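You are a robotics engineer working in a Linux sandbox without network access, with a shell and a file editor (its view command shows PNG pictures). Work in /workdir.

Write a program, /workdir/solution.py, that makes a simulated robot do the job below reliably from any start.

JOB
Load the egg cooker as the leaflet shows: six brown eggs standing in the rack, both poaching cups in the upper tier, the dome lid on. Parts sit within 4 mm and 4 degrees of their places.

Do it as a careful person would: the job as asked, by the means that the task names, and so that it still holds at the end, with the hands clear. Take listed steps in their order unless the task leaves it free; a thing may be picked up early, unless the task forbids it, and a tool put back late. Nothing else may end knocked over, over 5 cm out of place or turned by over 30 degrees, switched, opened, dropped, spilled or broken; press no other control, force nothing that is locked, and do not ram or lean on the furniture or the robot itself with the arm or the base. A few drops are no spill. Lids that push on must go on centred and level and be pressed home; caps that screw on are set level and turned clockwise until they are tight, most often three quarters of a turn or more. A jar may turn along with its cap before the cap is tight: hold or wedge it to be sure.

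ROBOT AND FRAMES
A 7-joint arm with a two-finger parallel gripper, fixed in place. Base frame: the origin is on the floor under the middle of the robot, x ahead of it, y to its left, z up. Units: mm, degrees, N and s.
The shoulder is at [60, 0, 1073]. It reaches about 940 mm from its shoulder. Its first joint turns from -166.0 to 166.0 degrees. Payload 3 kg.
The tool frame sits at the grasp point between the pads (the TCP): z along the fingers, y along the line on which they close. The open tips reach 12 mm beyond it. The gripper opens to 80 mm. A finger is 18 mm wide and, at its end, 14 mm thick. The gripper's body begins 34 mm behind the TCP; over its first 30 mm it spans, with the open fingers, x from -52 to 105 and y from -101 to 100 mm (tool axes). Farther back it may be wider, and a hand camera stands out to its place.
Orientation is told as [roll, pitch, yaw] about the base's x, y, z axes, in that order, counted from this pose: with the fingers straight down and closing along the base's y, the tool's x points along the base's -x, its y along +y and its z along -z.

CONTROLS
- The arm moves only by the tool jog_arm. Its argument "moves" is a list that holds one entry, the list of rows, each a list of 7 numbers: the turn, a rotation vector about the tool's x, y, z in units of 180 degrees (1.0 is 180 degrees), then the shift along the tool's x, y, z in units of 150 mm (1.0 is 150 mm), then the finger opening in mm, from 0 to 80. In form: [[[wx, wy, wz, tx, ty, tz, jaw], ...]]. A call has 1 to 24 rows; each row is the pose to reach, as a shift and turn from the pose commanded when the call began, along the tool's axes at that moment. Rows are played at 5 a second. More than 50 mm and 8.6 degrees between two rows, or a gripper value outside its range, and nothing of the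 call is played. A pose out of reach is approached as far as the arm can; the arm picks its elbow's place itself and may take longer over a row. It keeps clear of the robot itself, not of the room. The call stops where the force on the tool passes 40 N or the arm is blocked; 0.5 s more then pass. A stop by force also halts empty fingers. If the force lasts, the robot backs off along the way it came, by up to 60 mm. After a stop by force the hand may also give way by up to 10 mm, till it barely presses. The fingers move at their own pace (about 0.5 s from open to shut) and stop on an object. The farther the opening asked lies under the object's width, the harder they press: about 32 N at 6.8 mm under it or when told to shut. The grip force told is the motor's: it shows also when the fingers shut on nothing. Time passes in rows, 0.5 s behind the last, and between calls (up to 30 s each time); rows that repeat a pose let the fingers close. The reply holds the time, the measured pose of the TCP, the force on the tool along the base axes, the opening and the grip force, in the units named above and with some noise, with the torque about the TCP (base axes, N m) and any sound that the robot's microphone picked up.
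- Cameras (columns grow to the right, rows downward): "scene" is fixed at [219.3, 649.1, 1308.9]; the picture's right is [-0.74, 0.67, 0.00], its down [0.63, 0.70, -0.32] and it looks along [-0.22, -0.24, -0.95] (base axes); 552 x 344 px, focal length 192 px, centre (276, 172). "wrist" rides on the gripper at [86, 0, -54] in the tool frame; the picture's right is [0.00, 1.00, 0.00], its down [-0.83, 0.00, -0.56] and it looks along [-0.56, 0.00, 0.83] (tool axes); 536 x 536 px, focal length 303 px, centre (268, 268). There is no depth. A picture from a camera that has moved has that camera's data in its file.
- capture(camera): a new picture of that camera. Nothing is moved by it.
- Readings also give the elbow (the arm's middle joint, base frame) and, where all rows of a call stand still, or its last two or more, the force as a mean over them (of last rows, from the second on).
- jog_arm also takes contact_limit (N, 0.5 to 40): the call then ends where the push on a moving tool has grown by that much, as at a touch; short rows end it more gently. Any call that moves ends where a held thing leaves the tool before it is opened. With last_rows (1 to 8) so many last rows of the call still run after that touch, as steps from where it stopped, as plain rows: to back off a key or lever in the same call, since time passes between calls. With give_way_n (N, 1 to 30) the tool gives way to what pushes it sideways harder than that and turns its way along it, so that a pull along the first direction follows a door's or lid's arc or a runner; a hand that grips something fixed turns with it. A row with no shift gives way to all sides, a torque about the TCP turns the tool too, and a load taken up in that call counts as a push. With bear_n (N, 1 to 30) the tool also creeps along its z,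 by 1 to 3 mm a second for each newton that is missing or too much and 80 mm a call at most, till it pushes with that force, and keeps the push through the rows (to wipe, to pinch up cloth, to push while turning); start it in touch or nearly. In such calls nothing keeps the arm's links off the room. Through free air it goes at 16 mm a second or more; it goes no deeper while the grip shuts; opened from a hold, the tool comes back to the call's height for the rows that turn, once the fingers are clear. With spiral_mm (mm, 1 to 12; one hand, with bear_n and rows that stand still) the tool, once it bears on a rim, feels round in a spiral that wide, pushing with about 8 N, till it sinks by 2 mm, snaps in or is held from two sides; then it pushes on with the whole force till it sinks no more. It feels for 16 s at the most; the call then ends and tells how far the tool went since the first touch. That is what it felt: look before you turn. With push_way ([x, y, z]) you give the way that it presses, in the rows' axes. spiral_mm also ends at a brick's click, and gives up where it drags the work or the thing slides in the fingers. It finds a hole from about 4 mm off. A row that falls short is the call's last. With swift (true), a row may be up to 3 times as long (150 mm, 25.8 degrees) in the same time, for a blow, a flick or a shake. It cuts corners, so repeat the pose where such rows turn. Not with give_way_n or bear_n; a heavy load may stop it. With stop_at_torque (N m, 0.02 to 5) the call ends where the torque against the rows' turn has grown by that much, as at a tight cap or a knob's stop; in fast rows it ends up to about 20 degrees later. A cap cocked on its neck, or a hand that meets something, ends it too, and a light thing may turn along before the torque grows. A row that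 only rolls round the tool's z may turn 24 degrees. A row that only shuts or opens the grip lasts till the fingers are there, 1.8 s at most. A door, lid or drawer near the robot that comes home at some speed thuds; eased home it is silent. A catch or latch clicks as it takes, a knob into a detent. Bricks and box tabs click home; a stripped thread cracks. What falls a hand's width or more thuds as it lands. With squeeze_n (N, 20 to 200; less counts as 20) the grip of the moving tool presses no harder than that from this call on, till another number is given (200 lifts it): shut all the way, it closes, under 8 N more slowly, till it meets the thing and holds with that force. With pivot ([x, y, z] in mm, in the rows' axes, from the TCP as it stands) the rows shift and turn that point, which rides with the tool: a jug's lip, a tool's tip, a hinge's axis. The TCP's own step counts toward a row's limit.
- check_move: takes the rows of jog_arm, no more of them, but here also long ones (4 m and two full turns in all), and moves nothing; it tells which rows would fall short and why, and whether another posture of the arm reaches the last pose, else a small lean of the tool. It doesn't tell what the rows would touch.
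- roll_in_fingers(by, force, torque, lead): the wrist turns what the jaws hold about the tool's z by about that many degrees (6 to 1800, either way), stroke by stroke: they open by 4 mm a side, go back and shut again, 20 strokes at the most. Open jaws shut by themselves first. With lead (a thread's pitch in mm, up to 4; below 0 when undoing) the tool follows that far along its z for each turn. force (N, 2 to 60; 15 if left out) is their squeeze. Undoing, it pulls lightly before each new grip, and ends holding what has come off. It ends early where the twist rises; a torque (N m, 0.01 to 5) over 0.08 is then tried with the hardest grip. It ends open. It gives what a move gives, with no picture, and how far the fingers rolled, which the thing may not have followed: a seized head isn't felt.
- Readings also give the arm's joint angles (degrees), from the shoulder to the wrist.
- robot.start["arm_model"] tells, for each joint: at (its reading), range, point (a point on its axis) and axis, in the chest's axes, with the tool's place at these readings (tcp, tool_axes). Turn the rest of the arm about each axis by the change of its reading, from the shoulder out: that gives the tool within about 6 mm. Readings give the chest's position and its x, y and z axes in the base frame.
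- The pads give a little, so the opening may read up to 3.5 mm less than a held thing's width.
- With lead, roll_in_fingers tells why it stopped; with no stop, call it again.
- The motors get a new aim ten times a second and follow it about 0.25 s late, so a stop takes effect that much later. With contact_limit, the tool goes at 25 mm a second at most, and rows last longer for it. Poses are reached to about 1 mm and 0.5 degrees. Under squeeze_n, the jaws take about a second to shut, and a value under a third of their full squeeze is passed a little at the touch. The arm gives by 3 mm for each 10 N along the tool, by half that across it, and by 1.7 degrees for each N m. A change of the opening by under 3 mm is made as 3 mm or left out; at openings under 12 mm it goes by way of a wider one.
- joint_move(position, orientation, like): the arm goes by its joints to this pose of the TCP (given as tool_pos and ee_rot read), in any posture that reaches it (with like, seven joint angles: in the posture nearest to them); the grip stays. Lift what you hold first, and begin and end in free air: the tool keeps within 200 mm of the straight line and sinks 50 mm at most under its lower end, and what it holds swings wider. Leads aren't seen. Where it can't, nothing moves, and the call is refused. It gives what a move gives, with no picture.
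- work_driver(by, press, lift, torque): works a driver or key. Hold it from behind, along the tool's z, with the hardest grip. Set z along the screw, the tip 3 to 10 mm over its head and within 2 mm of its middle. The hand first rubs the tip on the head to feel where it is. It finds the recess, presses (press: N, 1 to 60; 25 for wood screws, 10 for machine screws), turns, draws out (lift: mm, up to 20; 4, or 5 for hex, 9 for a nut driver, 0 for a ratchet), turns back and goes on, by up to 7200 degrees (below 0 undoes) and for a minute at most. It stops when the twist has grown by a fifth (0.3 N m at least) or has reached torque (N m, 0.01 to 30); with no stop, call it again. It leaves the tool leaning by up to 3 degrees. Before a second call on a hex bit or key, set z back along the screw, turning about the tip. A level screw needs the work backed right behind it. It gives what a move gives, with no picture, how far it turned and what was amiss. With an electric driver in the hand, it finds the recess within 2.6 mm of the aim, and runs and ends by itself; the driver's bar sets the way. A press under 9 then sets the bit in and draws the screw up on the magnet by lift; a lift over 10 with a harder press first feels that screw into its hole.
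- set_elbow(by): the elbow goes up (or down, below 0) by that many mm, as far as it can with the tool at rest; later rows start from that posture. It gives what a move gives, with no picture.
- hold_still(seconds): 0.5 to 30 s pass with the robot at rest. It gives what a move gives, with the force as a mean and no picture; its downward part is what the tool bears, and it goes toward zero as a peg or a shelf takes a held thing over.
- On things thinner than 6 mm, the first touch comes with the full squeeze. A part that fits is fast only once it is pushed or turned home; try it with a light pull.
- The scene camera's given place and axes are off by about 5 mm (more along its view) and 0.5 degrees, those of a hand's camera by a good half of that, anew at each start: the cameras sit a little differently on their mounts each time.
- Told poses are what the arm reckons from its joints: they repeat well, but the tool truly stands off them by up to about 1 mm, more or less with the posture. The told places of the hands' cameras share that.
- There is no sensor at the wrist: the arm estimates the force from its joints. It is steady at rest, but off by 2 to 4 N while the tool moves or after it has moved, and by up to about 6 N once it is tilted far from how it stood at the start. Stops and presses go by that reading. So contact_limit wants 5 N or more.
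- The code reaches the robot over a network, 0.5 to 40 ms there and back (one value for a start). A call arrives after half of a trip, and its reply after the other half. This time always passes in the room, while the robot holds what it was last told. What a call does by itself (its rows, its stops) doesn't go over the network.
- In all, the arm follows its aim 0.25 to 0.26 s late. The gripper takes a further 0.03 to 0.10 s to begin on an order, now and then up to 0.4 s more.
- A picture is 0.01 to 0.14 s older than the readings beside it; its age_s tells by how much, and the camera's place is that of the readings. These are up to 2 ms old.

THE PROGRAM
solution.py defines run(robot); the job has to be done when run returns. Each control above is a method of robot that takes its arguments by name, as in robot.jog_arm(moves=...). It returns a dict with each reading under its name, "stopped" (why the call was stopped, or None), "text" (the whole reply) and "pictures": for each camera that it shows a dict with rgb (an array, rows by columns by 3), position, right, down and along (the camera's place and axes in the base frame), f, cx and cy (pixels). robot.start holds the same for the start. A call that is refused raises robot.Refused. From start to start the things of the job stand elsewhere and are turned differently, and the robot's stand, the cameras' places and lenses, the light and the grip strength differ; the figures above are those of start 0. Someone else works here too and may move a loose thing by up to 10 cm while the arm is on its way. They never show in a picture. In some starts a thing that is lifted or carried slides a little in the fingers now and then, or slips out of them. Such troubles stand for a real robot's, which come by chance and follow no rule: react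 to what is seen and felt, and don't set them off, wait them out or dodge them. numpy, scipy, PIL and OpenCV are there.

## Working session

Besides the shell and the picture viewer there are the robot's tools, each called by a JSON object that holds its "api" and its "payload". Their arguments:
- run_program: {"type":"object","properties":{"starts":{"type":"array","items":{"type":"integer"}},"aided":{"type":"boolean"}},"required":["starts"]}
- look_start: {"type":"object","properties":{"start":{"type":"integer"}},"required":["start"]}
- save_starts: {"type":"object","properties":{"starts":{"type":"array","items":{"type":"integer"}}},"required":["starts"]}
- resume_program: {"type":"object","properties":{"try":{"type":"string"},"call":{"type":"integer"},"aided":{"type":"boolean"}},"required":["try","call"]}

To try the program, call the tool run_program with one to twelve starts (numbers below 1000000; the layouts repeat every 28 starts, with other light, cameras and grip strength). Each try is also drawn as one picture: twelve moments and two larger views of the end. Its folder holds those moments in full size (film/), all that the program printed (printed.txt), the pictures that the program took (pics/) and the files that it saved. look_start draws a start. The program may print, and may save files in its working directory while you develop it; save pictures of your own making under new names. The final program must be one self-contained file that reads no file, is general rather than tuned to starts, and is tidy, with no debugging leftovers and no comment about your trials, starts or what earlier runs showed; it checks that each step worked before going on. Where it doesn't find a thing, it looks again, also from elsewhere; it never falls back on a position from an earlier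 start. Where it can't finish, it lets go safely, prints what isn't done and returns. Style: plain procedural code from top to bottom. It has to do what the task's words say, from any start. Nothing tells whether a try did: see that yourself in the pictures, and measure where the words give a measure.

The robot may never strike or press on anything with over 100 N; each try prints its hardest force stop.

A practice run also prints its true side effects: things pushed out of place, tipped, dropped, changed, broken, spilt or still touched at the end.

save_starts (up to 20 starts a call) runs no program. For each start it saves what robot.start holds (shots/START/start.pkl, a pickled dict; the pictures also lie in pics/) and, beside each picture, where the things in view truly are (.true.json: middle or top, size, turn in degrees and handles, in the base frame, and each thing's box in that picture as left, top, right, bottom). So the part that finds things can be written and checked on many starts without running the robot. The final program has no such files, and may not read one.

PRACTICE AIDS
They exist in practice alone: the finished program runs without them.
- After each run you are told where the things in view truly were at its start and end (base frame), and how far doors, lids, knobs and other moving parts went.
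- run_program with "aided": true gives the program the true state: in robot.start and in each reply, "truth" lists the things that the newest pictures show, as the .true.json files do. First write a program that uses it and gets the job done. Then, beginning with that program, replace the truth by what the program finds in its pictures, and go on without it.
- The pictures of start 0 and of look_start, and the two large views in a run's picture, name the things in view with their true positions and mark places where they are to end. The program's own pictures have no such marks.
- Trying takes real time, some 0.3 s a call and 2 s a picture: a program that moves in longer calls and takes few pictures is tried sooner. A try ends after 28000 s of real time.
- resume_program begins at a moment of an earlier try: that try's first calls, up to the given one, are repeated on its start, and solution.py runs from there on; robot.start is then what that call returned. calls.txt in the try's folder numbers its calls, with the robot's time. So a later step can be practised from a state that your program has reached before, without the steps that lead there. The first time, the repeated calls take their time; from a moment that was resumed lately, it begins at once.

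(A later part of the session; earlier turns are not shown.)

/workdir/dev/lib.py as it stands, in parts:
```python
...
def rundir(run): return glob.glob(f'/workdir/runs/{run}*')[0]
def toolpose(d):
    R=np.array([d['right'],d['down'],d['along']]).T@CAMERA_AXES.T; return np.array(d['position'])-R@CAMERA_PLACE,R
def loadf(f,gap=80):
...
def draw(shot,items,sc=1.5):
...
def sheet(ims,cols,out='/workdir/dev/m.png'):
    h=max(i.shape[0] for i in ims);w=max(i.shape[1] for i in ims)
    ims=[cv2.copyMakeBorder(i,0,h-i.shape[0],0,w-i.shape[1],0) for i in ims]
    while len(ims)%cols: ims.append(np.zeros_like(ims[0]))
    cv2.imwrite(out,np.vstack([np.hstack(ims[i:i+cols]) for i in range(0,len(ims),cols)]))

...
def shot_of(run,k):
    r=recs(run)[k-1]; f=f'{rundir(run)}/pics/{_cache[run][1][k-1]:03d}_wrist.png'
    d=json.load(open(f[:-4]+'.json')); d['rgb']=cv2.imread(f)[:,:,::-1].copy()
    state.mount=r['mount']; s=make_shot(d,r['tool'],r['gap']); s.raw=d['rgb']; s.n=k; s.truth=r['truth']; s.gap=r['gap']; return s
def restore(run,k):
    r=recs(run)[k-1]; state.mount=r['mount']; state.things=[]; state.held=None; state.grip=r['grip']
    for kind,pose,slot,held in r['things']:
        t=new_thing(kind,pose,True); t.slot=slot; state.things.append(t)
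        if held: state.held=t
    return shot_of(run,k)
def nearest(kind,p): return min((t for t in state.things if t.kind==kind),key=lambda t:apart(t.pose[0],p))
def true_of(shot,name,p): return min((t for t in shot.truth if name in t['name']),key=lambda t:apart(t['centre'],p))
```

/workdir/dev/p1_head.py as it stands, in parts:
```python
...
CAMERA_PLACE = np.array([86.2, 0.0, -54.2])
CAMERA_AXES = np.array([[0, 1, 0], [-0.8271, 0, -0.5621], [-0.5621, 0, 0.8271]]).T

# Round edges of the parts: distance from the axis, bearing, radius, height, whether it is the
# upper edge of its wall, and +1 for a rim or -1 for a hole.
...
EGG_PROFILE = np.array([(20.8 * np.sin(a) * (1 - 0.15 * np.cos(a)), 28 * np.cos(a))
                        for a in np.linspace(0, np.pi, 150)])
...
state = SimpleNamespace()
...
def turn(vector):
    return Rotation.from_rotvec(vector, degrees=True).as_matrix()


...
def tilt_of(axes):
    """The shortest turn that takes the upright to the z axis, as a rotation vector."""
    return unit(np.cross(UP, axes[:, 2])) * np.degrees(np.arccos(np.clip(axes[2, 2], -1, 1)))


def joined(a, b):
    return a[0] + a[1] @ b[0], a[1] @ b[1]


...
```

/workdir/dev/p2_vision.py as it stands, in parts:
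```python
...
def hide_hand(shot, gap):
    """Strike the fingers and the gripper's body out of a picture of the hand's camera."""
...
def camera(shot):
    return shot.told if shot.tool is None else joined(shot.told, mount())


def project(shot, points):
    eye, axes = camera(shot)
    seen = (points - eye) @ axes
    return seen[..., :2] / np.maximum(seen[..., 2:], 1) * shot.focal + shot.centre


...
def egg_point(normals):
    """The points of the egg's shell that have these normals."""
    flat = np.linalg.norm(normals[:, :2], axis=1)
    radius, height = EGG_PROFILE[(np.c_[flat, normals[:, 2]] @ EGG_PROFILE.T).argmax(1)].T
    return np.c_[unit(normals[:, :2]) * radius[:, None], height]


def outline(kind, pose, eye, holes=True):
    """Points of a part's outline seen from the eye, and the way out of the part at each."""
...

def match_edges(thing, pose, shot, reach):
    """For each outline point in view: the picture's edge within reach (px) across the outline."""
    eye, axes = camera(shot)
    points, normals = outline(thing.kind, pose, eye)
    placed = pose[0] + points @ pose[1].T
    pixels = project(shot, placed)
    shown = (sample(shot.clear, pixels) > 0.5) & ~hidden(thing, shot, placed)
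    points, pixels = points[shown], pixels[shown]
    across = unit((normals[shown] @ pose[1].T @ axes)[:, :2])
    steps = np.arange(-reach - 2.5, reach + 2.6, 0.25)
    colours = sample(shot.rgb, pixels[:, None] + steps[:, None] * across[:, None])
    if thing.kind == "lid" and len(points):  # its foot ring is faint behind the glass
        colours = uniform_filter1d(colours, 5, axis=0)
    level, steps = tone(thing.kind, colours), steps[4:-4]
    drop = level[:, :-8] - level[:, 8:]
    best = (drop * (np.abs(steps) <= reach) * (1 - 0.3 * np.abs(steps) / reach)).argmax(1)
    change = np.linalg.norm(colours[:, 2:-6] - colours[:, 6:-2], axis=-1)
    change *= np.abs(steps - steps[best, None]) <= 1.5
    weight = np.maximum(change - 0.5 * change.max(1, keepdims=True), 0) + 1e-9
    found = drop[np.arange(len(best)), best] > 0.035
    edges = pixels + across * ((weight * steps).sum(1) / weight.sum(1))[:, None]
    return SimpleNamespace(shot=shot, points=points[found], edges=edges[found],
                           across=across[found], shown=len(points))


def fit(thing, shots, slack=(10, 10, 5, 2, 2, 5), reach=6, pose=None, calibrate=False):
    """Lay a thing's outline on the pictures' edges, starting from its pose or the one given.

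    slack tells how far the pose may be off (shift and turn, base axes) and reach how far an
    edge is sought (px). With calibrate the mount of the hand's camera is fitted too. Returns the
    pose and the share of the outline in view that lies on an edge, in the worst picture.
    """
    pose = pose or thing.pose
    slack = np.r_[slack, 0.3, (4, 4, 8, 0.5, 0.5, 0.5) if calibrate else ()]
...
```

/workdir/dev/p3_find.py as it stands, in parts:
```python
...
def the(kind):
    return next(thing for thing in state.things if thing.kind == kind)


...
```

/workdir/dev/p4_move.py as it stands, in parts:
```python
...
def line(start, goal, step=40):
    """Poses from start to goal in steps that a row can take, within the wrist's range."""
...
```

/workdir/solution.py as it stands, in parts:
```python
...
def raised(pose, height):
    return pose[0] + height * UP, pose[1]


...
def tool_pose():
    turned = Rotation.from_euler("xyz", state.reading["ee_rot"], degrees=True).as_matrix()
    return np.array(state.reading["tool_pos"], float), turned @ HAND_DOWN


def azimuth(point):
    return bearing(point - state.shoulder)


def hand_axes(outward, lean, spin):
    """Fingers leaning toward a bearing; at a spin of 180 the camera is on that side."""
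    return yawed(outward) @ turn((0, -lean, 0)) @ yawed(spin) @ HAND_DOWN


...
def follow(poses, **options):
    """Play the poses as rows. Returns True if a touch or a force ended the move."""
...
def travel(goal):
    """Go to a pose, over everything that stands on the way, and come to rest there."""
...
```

View /workdir/dev/m.png

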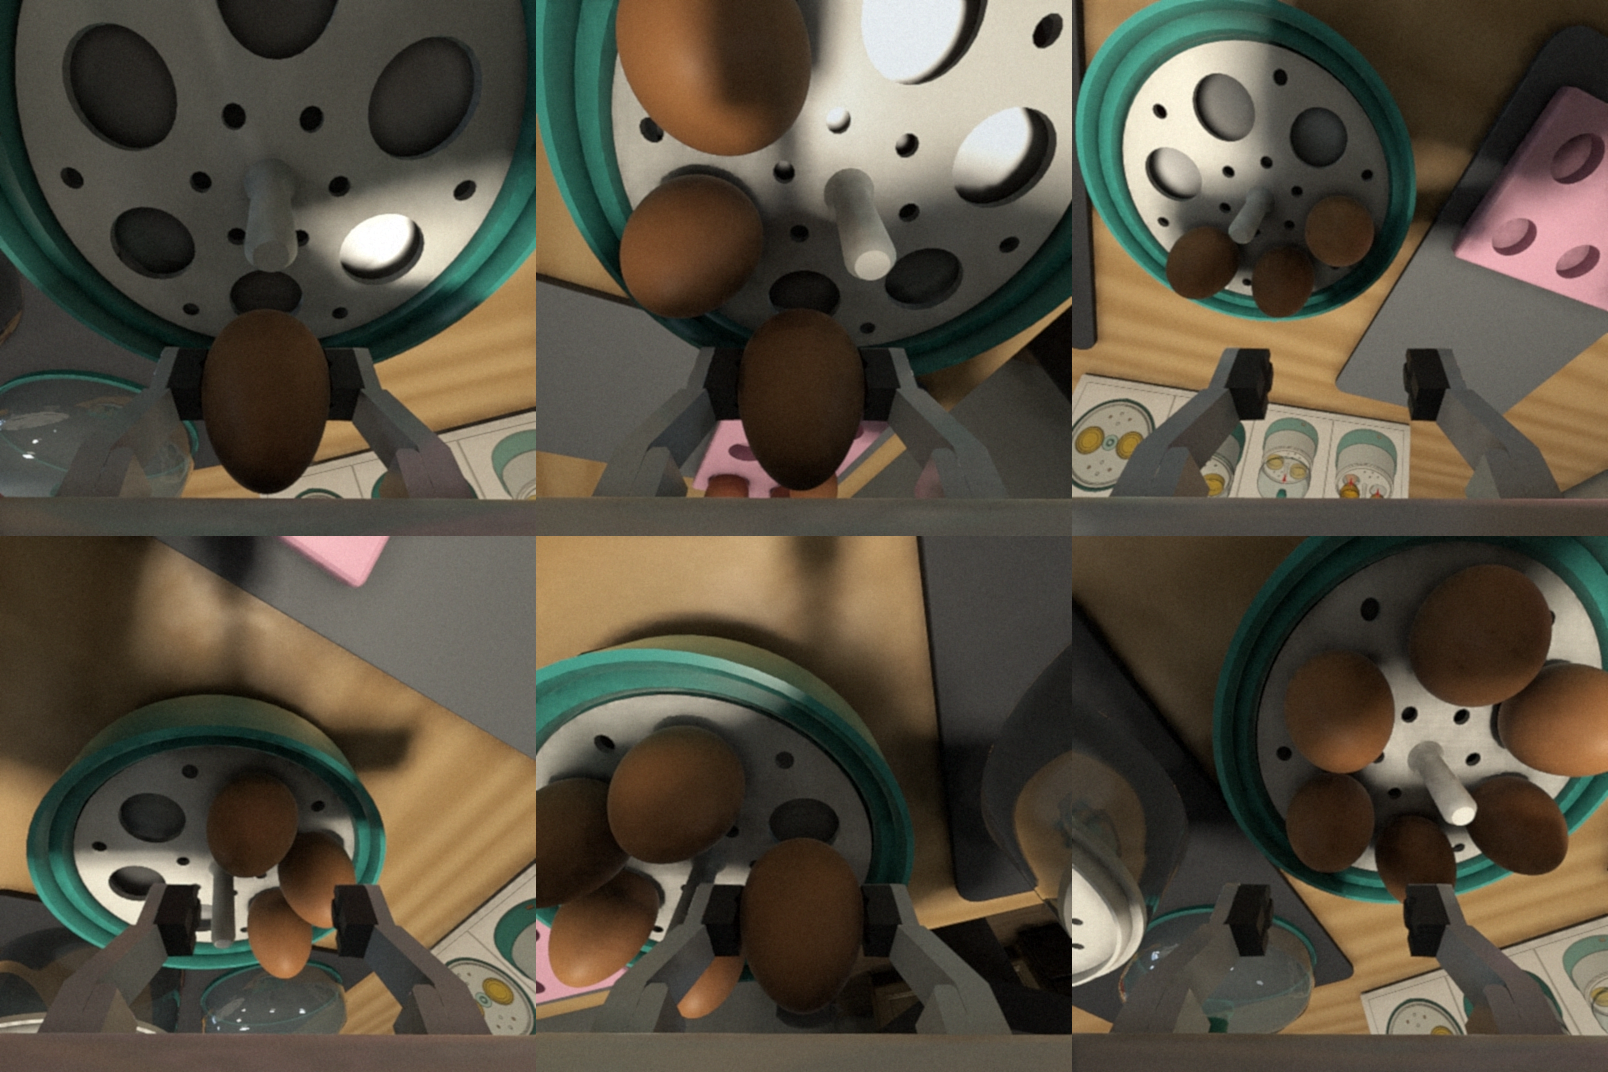

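```bash
cd /workdir && cat > dev/t14.py <<'EOF'
exec(open('/workdir/dev/lib.py').read())
import sys
A=np.linspace(0,np.pi,600)
def setprof(q):
    global EGG_PROFILE
    c=np.cos(A); EGG_PROFILE=np.c_[q[0]*np.sin(A)*(1+q[2]*c+q[3]*c*c+q[4]*c**3),q[1]*c]
cases=[]
for run in ('011_start0','011_start1','011_start2','011_start3'):
    for l in open(rundir(run)+'/log.txt'):
        m=re.search(r'#(\d+) +(study|grip) egg',l)
        if not m or 'None' in l: continue
        k=int(m[1]); p=np.array(re.findall(r'\[([-\d. ]+)\] yaw',l)[0].split(),float)
        cases.append((run,k,m[2],p))
print(len(cases))
def residuals(c,q,pose):
    pass
q=np.array([20.8,28,-.15,0,0.]); setprof(q)
data=[]
for run,k,what,p in cases:
    s=restore(run,k); shots=[s] if what=='grip' else [shot_of(run,k-1),s]
    th=state.held if what=='grip' else nearest('egg',p)
    data.append(dict(run=run,k=k,what=what,shots=shots,th=th,things=state.things,held=state.held,grip=state.grip,mount=state.mount,pose=(p,np.eye(3)),p=p))
for it in range(4):
    JJ=np.zeros((5,5)); Jr=np.zeros(5); tot=[]
    for d in data:
        state.things,state.held,state.grip,state.mount=d['things'],d['held'],d['grip'],d['mount']
        setprof(q)
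        d['pose'],d['share']=fit(d['th'],d['shots'],(2,2,2,3,3,1) if d['what']=='study' else (.7,.7,2,2,2,1),6,d['pose'])
        ms=[match_edges(d['th'],d['pose'],s,2) for s in d['shots']]
        ns=[]
        for m in ms:
            pts,nr=outline('egg',d['pose'],camera(m.shot)[0]); ns.append(nr[np.linalg.norm(m.points[:,None]-pts,axis=-1).argmin(1)])
        def res(v):
            setprof(q+v[5:10]); pt=d['pose'][0]+v[:3]; ax=turn([v[3],v[4],0])@d['pose'][1]
            return np.concatenate([((project(m.shot,pt+egg_point(n)@ax.T)-m.edges)*m.across).sum(1) for m,n in zip(ms,ns)])
        r0=res(np.zeros(10)); h=np.array([.1]*5+[.2,.2,.02,.02,.02])
        J=np.array([(res(np.eye(10)[i]*h[i])-res(-np.eye(10)[i]*h[i]))/2/h[i] for i in range(10)]).T
        w=1/(0.4**2+r0**2); H=J.T@(J*w[:,None]); g=J.T@(w*r0); H[:5,:5]+=np.diag(10/np.array([1,1,2,3,3])**2)
        S=H[5:,:5]@np.linalg.inv(H[:5,:5]); JJ+=H[5:,5:]-S@H[:5,5:]; Jr+=g[5:]-S@g[:5]
        tot.append((d['what']=='grip',np.median(np.abs(r0)),d['share']))
    tot=np.array(tot); print(q.round(3),'grip',tot[tot[:,0]==1].mean(0)[1:].round(3),'study',tot[tot[:,0]==0].mean(0)[1:].round(3))
    free=[0,1,2] if len(sys.argv)>1 else [0,1,2,3,4]
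    q[free]-=np.linalg.solve(JJ[np.ix_(free,free)],Jr[free])
print(q)
for d in data:
    t=true_of(d['shots'][-1],'brown',d['p']); print(d['run'][-1],d['k'],d['what'],(d['pose'][0]-t['centre']).round(1),np.degrees(d['pose'][1][:2,2]).round(1),'%.1f'%np.linalg.norm(tilt_of(d['pose'][1])),t['tilt'],'%.2f'%d['share'])
EOF
time python dev/t14.py
```

```text
86
[20.8  28.   -0.15  0.    0.  ] grip [0.381 0.751] study [0.342 0.905]
[20.748 28.163 -0.136 -0.009 -0.021] grip [0.306 0.812] study [0.298 0.915]
[20.718 28.253 -0.128 -0.013 -0.029] grip [0.272 0.823] study [0.286 0.918]
[20.7   28.316 -0.124 -0.015 -0.032] grip [0.265 0.829] study [0.282 0.923]
[20.68902984 28.35855542 -0.12135129 -0.01632434 -0.03363209]
0 17 study [ 0.5 -0.3 -0.1] [0.1 0.9] 0.9 2 0.99
0 18 grip [ 1.   0.6 -0.3] [ 0.4 -0.4] 0.5 1 0.92
0 20 study [0.2 0.6 0.4] [ 2.8 -0.5] 2.8 1 0.80
0 21 grip [ 0.4  0.6 -0.4] [-1.9  0.3] 1.9 2 0.90
0 23 study [0.8 0.8 0.3] [-0.2 -1.5] 1.5 2 0.84
0 25 study [ 0.1  0.5 -0. ] [1.  1.6] 1.8 2 0.98
0 26 grip [ 0.4  0.9 -0.5] [0.1 1.7] 1.7 2 0.59
0 28 study [-0.1  0.1  0.4] [-0.1 -0.2] 0.2 2 0.93
0 30 study [-0.4  1.  -0.5] [0.8 2.1] 2.2 2 0.95
0 31 grip [-0.8  1.5 -0.9] [-2.4  1. ] 2.6 1 0.84
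0 33 study [0.5 0.4 0.3] [0.3 1.2] 1.3 1 0.94
0 35 study [ 0.1  0.8 -0.3] [0.7 2.4] 2.5 2 0.95
0 36 grip [ 1.1  1.1 -0.8] [-0.5  0.3] 0.6 1 0.91
0 38 study [ 0.3 -0.1  0.1] [-0.7 -0.7] 1.0 1 0.92
0 40 study [-0.2  0.3 -0.3] [0.6 2.2] 2.3 2 0.96
0 41 grip [ 0.4  0.2 -0.7] [-0.5  0.7] 0.8 1 1.00
0 43 study [0.2 0.1 0.5] [ 1.1 -2.1] 2.3 1 0.96
0 44 grip [0.4 0.  0.2] [-1.1  0.9] 1.4 4 0.91
0 46 study [0.5 0.5 0.8] [0.5 0.5] 0.7 3 0.95
0 48 study [ 0.2  0.  -0.6] [2.1 1.4] 2.5 2 0.87
0 49 grip [-1.   0.  -1.5] [-2.  -1.6] 2.6 2 0.81
0 51 study [-0.1  0.9 -0. ] [ 0.2 -2.7] 2.7 3 0.99
0 52 grip [ 1.4  1.2 -1.6] [0.2 2.3] 2.3 1 0.61
0 54 study [0.4 0.1 0. ] [2.  1.8] 2.7 0 0.98
1 17 study [-0.3 -0.2 -1.1] [1.1 2. ] 2.3 2 0.90
1 18 grip [ 1.4 -0.3 -1.5] [0.5 1.1] 1.2 1 0.86
1 20 study [ 1.  -0.2 -0.1] [ 1.  -0.3] 1.0 1 0.92
1 22 study [-0.2 -0.6 -0.8] [1.2 0.9] 1.5 2 0.93
1 23 grip [ 0.5  1.4 -1.1] [0.2 3.2] 3.2 2 0.79
1 25 study [ 0.2 -0.1 -0.9] [1.1 0.1] 1.1 1 0.81
1 27 study [ 0.5  0.2 -0.6] [2.2 2.2] 3.1 2 0.96
1 28 grip [-0.9  0.8 -1. ] [-3.8  0.9] 3.9 2 0.78
1 30 study [-0.4  0.6 -0.7] [ -9.  -12.4] 15.5 16 0.89
1 31 grip [-1.3  0.8 -1.8] [-1.5  3.6] 3.9 4 0.80
1 33 study [-0.3 -0.4  0.2] [-2.1  3.8] 4.4 3 0.86
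1 34 grip [-1.3  0.4 -1.3] [-1.4  0.4] 1.5 1 0.80
1 36 study [ 0.1 -0.1 -0.3] [ 0.3 -0.8] 0.8 2 0.92
1 38 study [-0.2  0.2 -1.1] [0.8 2. ] 2.2 2 0.93
1 39 grip [ 1.3  0.5 -2.4] [-1.6 -1.7] 2.3 1 0.95
1 41 study [-0.   0.  -0.3] [-1.3 -1.8] 2.2 1 0.90
1 42 grip [ 1.1 -0.1 -2.2] [-1.6  0.3] 1.7 3 0.89
1 44 study [ 0.2 -0.5  0.3] [ 1.  -0.3] 1.0 3 0.89
1 46 study [ 0.3  0.2 -0.7] [0.2 1.1] 1.2 1 0.93
1 47 grip [-0.   0.7 -0.9] [-0.  -0.2] 0.2 0 0.95
1 49 study [ 0.2 -0.3 -0.2] [ 1.1 -2.8] 3.0 1 0.92
1 50 grip [ 0.3 -0.2 -0.8] [-0.2  1.5] 1.6 4 0.93
1 52 study [ 0.4 -0.1  0.4] [1.8 0.5] 1.9 4 0.86
1 54 study [ 0.1  0.4 -1.5] [2.2 2.3] 3.2 2 0.89
1 55 grip [-0.2 -0.1 -1.2] [0.2 0.1] 0.2 2 0.83
1 57 study [ 0.1  0.1 -0.3] [-2.1 -7.8] 8.1 8 0.93
1 58 grip [ 0.5  0.4 -1.3] [-0.9  0.8] 1.2 1 0.81
1 60 study [ 0.8 -0.6 -0.1] [ 0.  -0.4] 0.4 1 0.93
2 16 study [ 1.2 -0.6  0.2] [0.1 0.9] 0.9 2 0.97
2 17 grip [ 1.9  0.4 -1.4] [1.7 0.3] 1.8 1 0.81
2 19 study [ 1.1 -0.5  0.2] [ 3.1 -1.4] 3.4 1 0.76
2 20 grip [ 1.6 -0.3 -1.6] [-1.4  1.4] 2.0 3 0.81
2 22 study [ 1.4 -0.5 -0.4] [-1.4  0.1] 1.4 3 0.93
2 24 study [ 0.9  0.4 -0.6] [1.2 1.4] 1.9 2 0.96
2 25 grip [ 0.3  1.3 -1. ] [0.1 1. ] 1.0 2 0.84
2 27 study [ 1.1  0.2 -0. ] [ 0.3 -2.7] 2.7 2 0.82
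2 29 study [ 0.8  0.3 -0.2] [1.4 2.4] 2.8 2 0.98
2 30 grip [-0.4  0.1 -1.3] [-3.1  0.9] 3.2 2 0.79
2 32 study [ 1.5 -0.2  0.3] [0.1 2.1] 2.1 2 0.98
2 34 study [ 0.6  0.2 -0.3] [1.3 1.5] 2.0 2 0.96
2 35 grip [ 1.   0.3 -0.7] [-1.7  0.3] 1.7 2 0.95
2 37 study [ 0.6 -0.5 -0.3] [-0.9  0.9] 1.3 3 0.90
2 39 study [ 0.8 -0.1 -0.8] [0.5 1.1] 1.2 2 0.93
2 40 grip [ 1.5 -0.4  0.5] [1.3 2.2] 2.5 1 0.83
2 42 study [ 1.1 -1.1  0. ] [-1.2 -4.4] 4.5 3 0.88
2 43 grip [ 1.2  0.2 -0.4] [-0.6 -1. ] 1.1 2 0.81
2 45 study [ 0.5 -0.5  0.1] [ 1.7 -1. ] 2.0 2 0.95
2 47 study [ 1.1 -0.  -1.2] [1.7 1.4] 2.2 2 0.92
2 48 grip [ 0.5 -1.  -0.6] [ 0.7 -1.7] 1.8 2 0.71
2 50 study [ 0.9 -0.  -0.5] [-3.4 -4.7] 5.8 6 0.94
2 51 grip [ 1.4 -0.1 -1.1] [1.4 0.9] 1.7 0 0.80
2 53 study [ 0.7 -0.8 -0.2] [ 1.9 -0.2] 1.9 1 0.93
3 17 study [-0.1  0.3 -0.1] [1.3 2.3] 2.6 2 0.98
3 18 grip [ 0.7  0.8 -1.2] [3.  2.2] 3.7 2 0.96
3 20 study [-0.1  0.3 -0.4] [0.9 0.8] 1.2 2 0.98
3 22 study [ 0.3 -0.   0.2] [0.7 2.6] 2.7 2 1.00
3 23 grip [ 0.1  1.4 -0.3] [-0.9  1.7] 1.9 2 0.72
3 24 grip [-0.3  0.9 -1.5] [-1.7 -2.2] 2.8 2 0.77
3 25 grip [ 0.1  1.7 -1.4] [-2.  -1.5] 2.5 2 0.84
3 26 grip [-0.5  1.6 -1.3] [-1.7 -2. ] 2.6 2 0.82
3 27 grip [-0.3  1.2 -0.8] [-2.1 -2.3] 3.1 2 0.75
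3 28 grip [-0.1  0.8 -1.1] [-2.1 -1.5] 2.6 2 0.77
real	1m14.449s
user	1m7.462s
sys	0m5.483s
```

```bash
cd /workdir && python -c "import matplotlib; print(matplotlib.__version__)"; cat > dev/t15.py <<'EOF'
exec(open('/workdir/dev/lib.py').read())
A=np.linspace(0,np.pi,600);c=np.cos(A); q=[20.7,28.3,-.124,-.015,-.032]
EGG_PROFILE=np.c_[q[0]*np.sin(A)*(1+q[2]*c+q[3]*c*c+q[4]*c**3),q[1]*c]
ims=[]
for run,k in (('011_start0',41),('011_start0',18),('011_start3',18),('011_start1',52),('011_start1',44),('011_start0',46)):
    s=restore(run,k)
    if state.held: th=state.held; pose=joined(s.tool,state.grip)
    else: th=nearest('egg',s.tool[0]); pose=th.pose
    pose,sh=fit(th,[s],(1,1,2,2,2,1),6,pose)
    u=project(s,pose[0]); R=100 if state.held else 66; sc=600/(2*R)
    M=np.array([[sc,0,(R-u[0])*sc],[0,sc,(R-u[1])*sc]])
    im=cv2.warpAffine(s.raw[:,:,::-1],M,(600,600),flags=cv2.INTER_CUBIC); im=np.clip(255*(im/200.)**.6,0,255).astype(np.uint8)
    m=match_edges(th,pose,s,2); uu=project(s,pose[0]+m.points@pose[1].T); r=((m.edges-uu)*m.across).sum(1)
    for a,b,rr in zip(uu,m.across,r):
        p0=(a-u+R)*sc*.8+60; cv2.line(im,tuple(p0.astype(int).tolist()),tuple((p0+b*rr*30).astype(int).tolist()),(0,255,0),1)
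    ims.append(im)
sheet(ims,3)
EOF
python dev/t15.py
```

```text
Traceback (most recent call last):
  File "<string>", line 1, in <module>
    import matplotlib; print(matplotlib.__version__)
    ^^^^^^^^^^^^^^^^^
ModuleNotFoundError: No module named 'matplotlib'
```

View /workdir/dev/m.png

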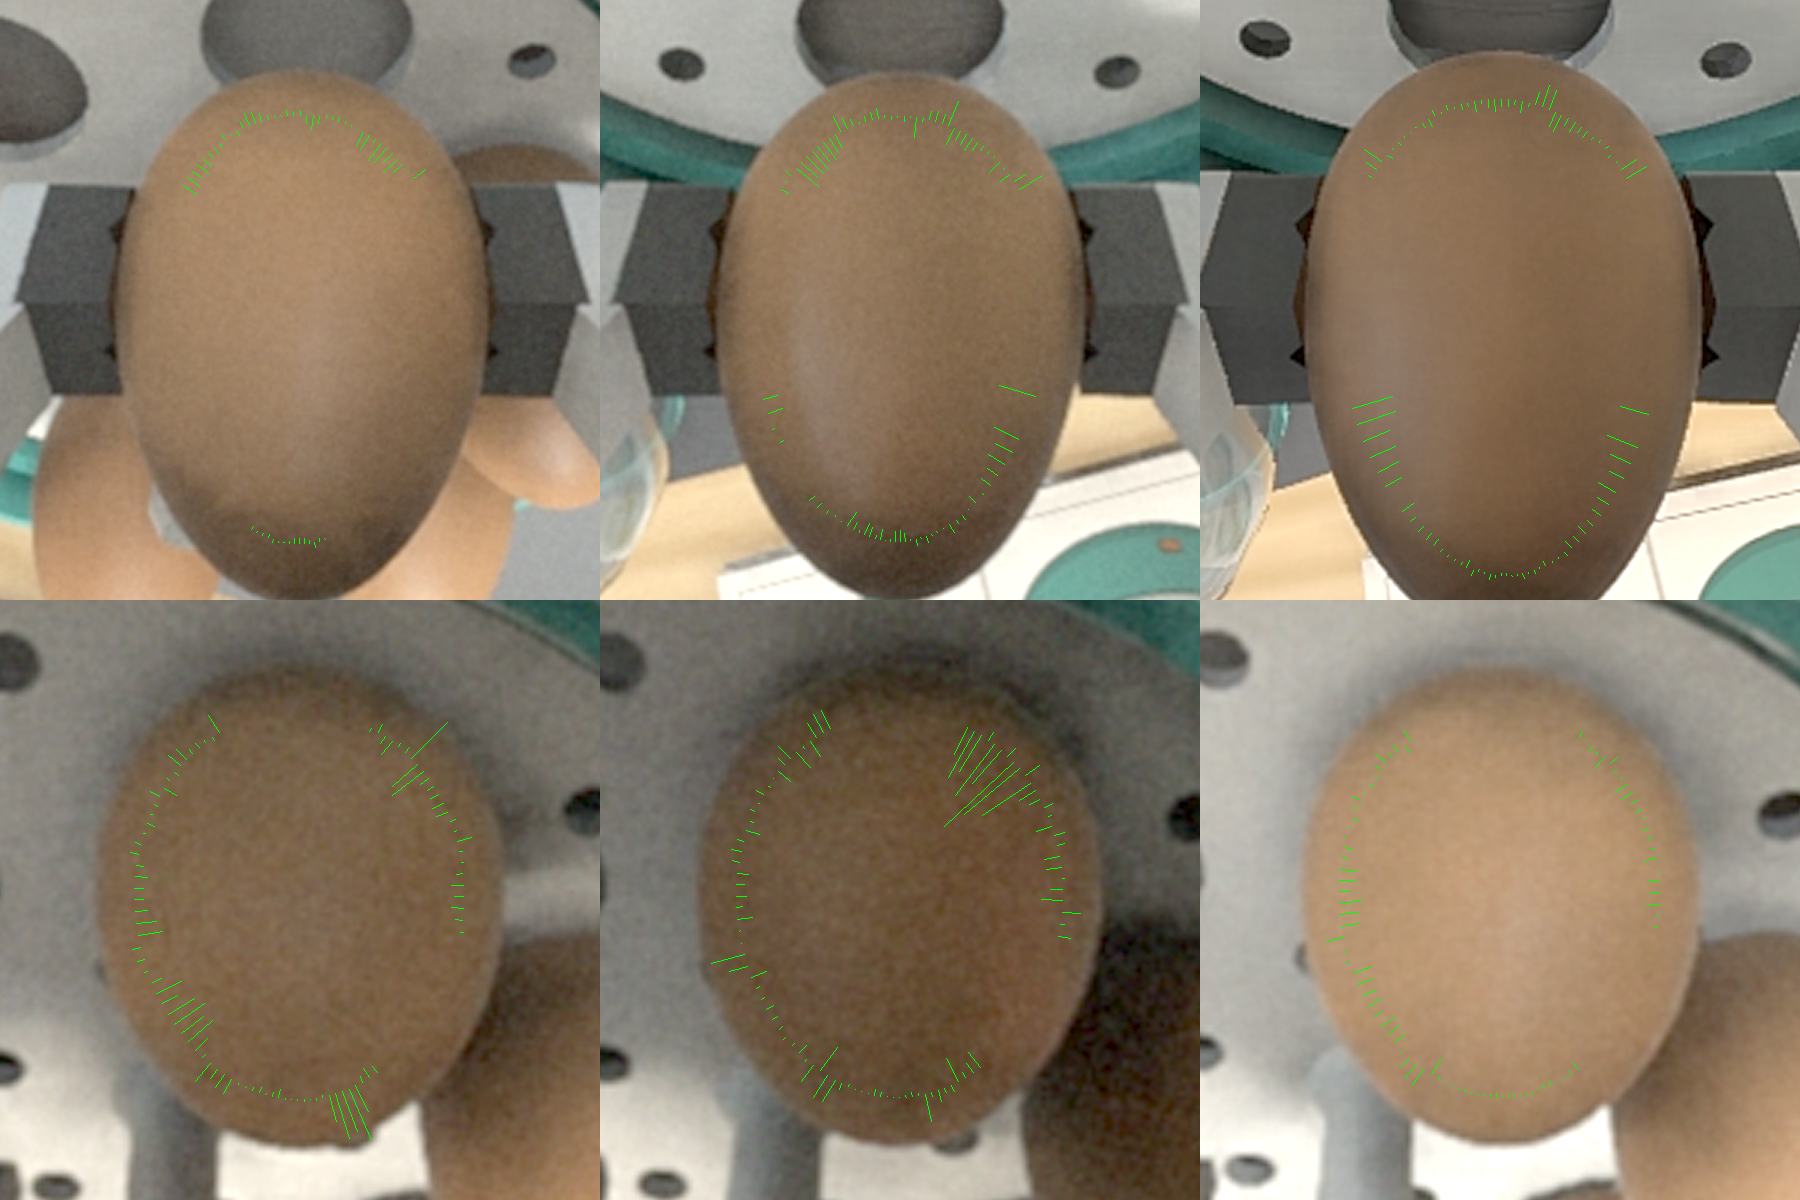

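```bash
cd /workdir && cat > dev/t16.py <<'EOF'
exec(open('/workdir/dev/lib.py').read())
import sys
from multiprocessing import Pool
def make_shot(picture, tool=None, gap=None):
    place = np.array(picture["position"], float)
    axes = np.array([picture["right"], picture["down"], picture["along"]], float).T
    place = tool[0] + axes @ CAMERA_AXES.T @ CAMERA_PLACE
    lin=cv2.GaussianBlur((picture["rgb"].astype(np.float32)/255)**G, (0, 0), 0.6)
    shot = SimpleNamespace(rgb=255*lin**(1/G), told=(place, axes), focal=picture["f"], centre=np.array([picture["cx"], picture["cy"]]) - 0.5, tool=tool)
    shot.clear = np.zeros(shot.rgb.shape[:2], np.uint8); shot.clear[3:-3, 3:-3] = 1
    hide_hand(shot, gap); return shot
src=open('/workdir/dev/p2_vision.py').read(); src=src[src.index('def match_edges'):src.index('def fit(')].replace('change = np.linalg.norm(colours','colours = (colours/255)**G\n    change = np.linalg.norm(colours')
exec(src)
A=np.linspace(0,np.pi,600);c=np.cos(A); q=[20.7,28.3,-.124,-.015,-.032]
EGG_PROFILE=np.c_[q[0]*np.sin(A)*(1+q[2]*c+q[3]*c*c+q[4]*c**3),q[1]*c]
cases=[]
for run in ('011_start0','011_start1','011_start2','011_start3'):
    for l in open(rundir(run)+'/log.txt'):
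        m=re.search(r'#(\d+) +(study|grip) (\w+)',l)
        if not m or 'None' in l: continue
        cases.append((run,int(m[1]),m[2],m[3],np.array(re.findall(r'\[([-\d. ]+)\] yaw',l)[0].split(),float)))
def one(a):
    global G
    G,(run,k,what,kind,p)=a
    s=restore(run,k); shots=[s] if what=='grip' else [shot_of(run,k-1),s]
    th=state.held if what=='grip' else nearest(kind,p)
    pose=(p,joined(s.tool,state.grip)[1] if what=='grip' else th.pose[1])
    pose,sh=fit(th,shots,(2,2,2,3,3,1),6,pose)
    ms=[match_edges(th,pose,s,2) for s in shots]
    r=np.concatenate([((project(m.shot,pose[0]+m.points@pose[1].T)-m.edges)*m.across).sum(1) for m in ms])
    t=true_of(s,{'egg':'brown'}.get(kind,kind),p)
    return what+kind,np.median(np.abs(r-np.median(r))),np.median(r),abs(np.linalg.norm(tilt_of(pose[1]))-t['tilt'])
with Pool(8) as pool:
  for G in (1,1.5,2.2):
    out=pool.map(one,[(G,c) for c in cases])
    print(G,*['\n   %s %s'%(k,np.mean([o[1:] for o in out if o[0]==k],0).round(3)) for k in sorted({o[0] for o in out})])
EOF
nproc; time OMP_NUM_THREADS=1 OPENBLAS_NUM_THREADS=1 python dev/t16.py
```

```text
2
1 
   gripcup [0.356 0.027 0.385] 
   gripegg [0.271 0.051 0.832] 
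   griplid [0.289 0.057 0.494] 
   griprack [0.155 0.25  0.1  ] 
   griptier [0.186 0.189 0.603] 
   studycup [0.24  0.115 1.208] 
   studyegg [0.246 0.03  0.874] 
   studylid [0.524 0.522 0.322] 
   studyrack [0.174 0.18  0.173] 
   studytier [ 0.202 -0.115  0.257]
1.5 
   gripcup [0.338 0.014 0.355] 
   gripegg [0.257 0.033 0.812] 
   griplid [0.299 0.029 0.501] 
   griprack [0.149 0.393 0.102] 
   griptier [0.161 0.303 0.53 ] 
   studycup [0.222 0.133 0.938] 
   studyegg [0.227 0.021 0.795] 
   studylid [0.525 0.497 0.308] 
   studyrack [0.169 0.316 0.193] 
   studytier [0.201 0.038 0.256]
2.2 
   gripcup [0.343 0.026 0.305] 
   gripegg [0.231 0.043 0.77 ] 
   griplid [0.305 0.006 0.501] 
   griprack [0.151 0.487 0.113] 
   griptier [0.15  0.41  0.488] 
   studycup [0.209 0.161 0.867] 
   studyegg [0.218 0.015 0.758] 
   studylid [0.538 0.472 0.293] 
   studyrack [0.171 0.444 0.207] 
   studytier [0.201 0.155 0.252]
real	0m44.651s
user	1m22.008s
sys	0m3.149s
```

```bash
cd /workdir && cat > dev/exp_track.py <<'EOF'

def run(robot):
    state.robot, state.reading, state.jaw = robot, robot.start, 80
    state.aim, state.mount, state.things, state.held = tool_pose(), np.zeros(6), [], None
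    state.shoulder = np.add(robot.start["chest position"], robot.start["arm_model"]["point"][1])
    state.table = 740
    f = open("log.txt", "w")
    def err(g): return tool_pose()[0] - g[0]
    def show(tag, E): print(tag, *[np.round(e, 1).tolist() for e in E], file=f, flush=True)
    P = np.array((400., 600, 950)); goal = (P, hand_axes(azimuth(P), 0, 90))
    travel(goal)
    for rep in range(4):
        follow(line(state.aim, raised(goal, 30))); follow(line(state.aim, goal) + [goal] * 2)
        E = [err(goal)]
        for k in range(4):
            state.aim = tool_pose()[0], state.aim[1]
            follow([goal] * 3); E.append(err(goal))
        show("correct", E)
    for step in (0.5, 1, 2, 4):
        for opt in ({}, dict(contact_limit=6)):
            E = [err(state.aim)]
            for k in range(6):
                g = raised(state.aim, -step)
                follow([g] * 3, **opt); E.append(err(g))
            show("step %s %s" % (step, opt), E)
        travel(goal)
    for n in (1, 4, 12):
        E = [err(state.aim)]
        for k in range(6):
            g = raised(state.aim, -4)
            follow(line(state.aim, g, 4.01 / n) + [g] * 2); E.append(err(g))
        show("rows %s" % n, E)
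        travel(goal)
EOF
cat dev/p[1-4]_*.py dev/exp_track.py > solution.py
```

```text
(no output)
```

{"api": "run_program", "payload": {"starts": [3], "aided": true}}

```text
start 3: the program ran to its end; ended at 129 s after 99 calls; force stops 0; side effects: none; picture: runs/013_start3/film.png
truly, at the start (base frame, mm): egg cooker base middle [378.0, 590.0, 770.0], turned -44.0 degrees; egg rack middle [297.0, 855.0, 773.0], turned -34.0 degrees; brown egg middle [95.0, 747.0, 783.0], turned -47.0 degrees; brown egg middle [138.0, 702.0, 783.0], turned -47.0 degrees; brown egg middle [181.0, 657.0, 783.0], turned -47.0 degrees; brown egg middle [140.0, 790.0, 783.0], turned -47.0 degrees; brown egg middle [183.0, 745.0, 783.0], turned -47.0 degrees; brown egg middle [226.0, 700.0, 783.0], turned -47.0 degrees; upper tier middle [508.0, 357.0, 801.0], turned -19.0 degrees; poaching cup middle [618.0, 237.0, 762.0], turned -39.0 degrees; poaching cup middle [680.0, 315.0, 762.0], turned -39.0 degrees; dome lid middle [638.0, 519.0, 789.0], turned -39.0 degrees; pink egg holder middle [161.0, 723.0, 756.0], turned -46.0 degrees
truly, at the end (base frame, mm): egg cooker base middle [378.0, 590.0, 770.0], turned -44.0 degrees; egg rack middle [297.0, 855.0, 773.0], turned -34.0 degrees; brown egg middle [95.0, 747.0, 783.0], turned -47.0 degrees; brown egg middle [138.0, 702.0, 783.0], turned -47.0 degrees; brown egg middle [181.0, 657.0, 783.0], turned -47.0 degrees; brown egg middle [140.0, 790.0, 783.0], turned -47.0 degrees; brown egg middle [183.0, 745.0, 783.0], turned -47.0 degrees; brown egg middle [226.0, 700.0, 783.0], turned -47.0 degrees; upper tier middle [508.0, 357.0, 801.0], turned -19.0 degrees; poaching cup middle [618.0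, 237.0, 762.0], turned -39.0 degrees; poaching cup middle [680.0, 315.0, 762.0], turned -39.0 degrees; dome lid middle [638.0, 519.0, 789.0], turned -39.0 degrees; grey cutting board middle [233.0, 792.0, 744.0], turned -46.0 degrees; pink egg holder middle [161.0, 723.0, 756.0], turned -46.0 degrees; black cutting board middle [617.0, 404.0, 744.0], turned -39.0 degrees; egg cooker leaflet middle [649.0, 871.0, 873.0], turned -44.0 degrees
```

```bash
cd /workdir && cat runs/013_start3/log.txt | tr -d ','
```

```text
correct [-0.5 0.0 0.2] [0.4 -0.1 0.1] [-0.3 0.1 0.3] [0.6 -0.2 -1.0] [-0.3 0.0 0.3]
correct [-0.1 0.0 0.5] [-0.1 0.0 0.5] [0.1 -0.2 -0.4] [0.1 -0.2 -0.4] [-0.1 0.8 0.6]
correct [-0.7 0.9 0.7] [0.4 -0.2 -0.1] [0.4 -0.2 -0.2] [-1.0 0.1 -0.3] [0.7 -0.2 -0.2]
correct [0.8 -0.4 0.2] [-0.3 1.0 0.1] [-0.2 -0.1 0.2] [-0.2 -0.1 0.1] [0.7 -0.3 -1.0]
step 0.5 {} [0.7 -0.3 -1.0] [0.7 -0.3 -0.4] [0.7 -0.3 0.0] [0.9 -0.3 -0.4] [0.9 -0.3 0.2] [0.9 -0.3 -0.6] [0.9 -0.3 0.0]
step 0.5 {'contact_limit': 6} [0.9 -0.3 0.0] [0.9 -0.3 -0.5] [0.9 -0.3 0.1] [1.2 -0.6 -0.4] [1.0 -0.5 -0.9] [1.0 -0.5 -0.2] [0.9 -0.4 -0.8]
step 1 {} [0.9 -0.3 -0.2] [0.9 -0.4 -0.6] [1.0 -0.6 -0.5] [1.0 -0.5 -0.4] [1.0 -0.8 -0.5] [1.2 -0.7 -0.5] [1.0 -0.7 -0.3]
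step 1 {'contact_limit': 6} [1.0 -0.7 -0.3] [0.9 -0.5 -0.5] [0.9 -0.7 -0.5] [1.0 -0.5 -0.6] [0.8 -0.6 -0.4] [0.8 -0.6 -0.4] [1.1 -0.6 -0.4]
step 2 {} [0.2 -0.5 0.0] [0.2 -0.4 0.0] [0.3 -0.7 -0.3] [0.4 -0.5 -0.3] [0.2 -0.5 -0.1] [0.3 -0.4 -0.1] [0.2 -0.3 0.0]
step 2 {'contact_limit': 6} [0.2 -0.3 0.0] [0.5 -0.5 -0.1] [0.5 -0.4 0.0] [0.3 -0.3 -0.2] [0.2 -0.4 -0.1] [0.2 -0.3 -0.3] [0.3 -0.2 -0.4]
step 4 {} [0.1 -0.1 -0.6] [0.2 0.1 -0.6] [0.2 0.2 -0.4] [0.1 0.1 -0.4] [0.3 -0.1 -0.4] [0.1 0.0 -0.3] [-0.1 0.1 -0.5]
step 4 {'contact_limit': 6} [-0.1 0.1 -0.5] [0.8 -0.1 -0.4] [0.9 -0.1 -0.7] [0.9 0.2 -0.8] [0.8 -0.1 -0.7] [0.7 0.0 -0.7] [0.7 -0.3 -0.3]
rows 1 [0.8 -0.5 -0.4] [0.7 -0.6 -0.7] [0.9 -0.5 -0.8] [0.8 -0.2 -0.4] [0.8 -0.3 -0.3] [0.9 -0.3 -0.2] [1.2 -0.3 -0.3]
rows 4 [0.4 -0.3 -0.6] [0.5 -0.3 -0.6] [0.5 0.0 -0.7] [0.4 0.2 -0.2] [0.4 0.3 -0.4] [0.2 -0.3 -0.7] [0.2 -0.1 -0.3]
rows 12 [0.1 -0.3 -0.3] [1.0 -0.4 -0.9] [0.7 -0.5 0.0] [0.9 -0.2 -0.2] [0.8 -0.4 -0.5] [0.6 -0.5 -0.6] [0.6 -0.3 -0.9]
```

```bash
cd /workdir && python - <<'EOF'
import re
s=open('dev/p2_vision.py').read()
s=s.replace('''    shot = SimpleNamespace(
        rgb=cv2.GaussianBlur(picture["rgb"].astype(np.float32), (0, 0), 0.6), told=(place, axes),
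        focal=picture["f"], centre=np.array([picture["cx"], picture["cy"]]) - 0.5, tool=tool)
''','''    light = cv2.GaussianBlur(picture["rgb"].astype(np.float32) ** GAMMA, (0, 0), 0.6)
    shot = SimpleNamespace(rgb=light ** (1 / GAMMA), told=(place, axes), focal=picture["f"],
                           centre=np.array([picture["cx"], picture["cy"]]) - 0.5, tool=tool)
''')
s=s.replace('''    change = np.linalg.norm(colours[:, 2:-6] - colours[:, 6:-2], axis=-1)
''','''    change = np.linalg.norm(colours[:, 2:-6] ** GAMMA - colours[:, 6:-2] ** GAMMA, axis=-1)
''')
open('dev/p2_vision.py','w').write(s)
s=open('dev/p1_head.py').read()
s=s.replace('''CAMERA_AXES = np.array([[0, 1, 0], [-0.8271, 0, -0.5621], [-0.5621, 0, 0.8271]]).T
''','''CAMERA_AXES = np.array([[0, 1, 0], [-0.8271, 0, -0.5621], [-0.5621, 0, 0.8271]]).T
GAMMA = 2.2  # a pixel's value to this power is the light that fell on it
''')
open('dev/p1_head.py','w').write(s)
EOF
cat > dev/t17.py <<'EOF'
exec(open('/workdir/dev/lib.py').read())
ims=[]
for run,k in (('011_start1',81),('011_start1',71),('011_start1',66),('011_start1',83),('011_start1',76),('011_start1',80)):
    s=restore(run,k)
    if state.held: th=state.held; pose=joined(s.tool,state.grip)
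    else: th=the('lid'); pose=th.pose
    ims.append(draw(s,[(th,pose)],1.2))
sheet(ims,3)
EOF
python dev/t17.py
```

```text
(no output)
```

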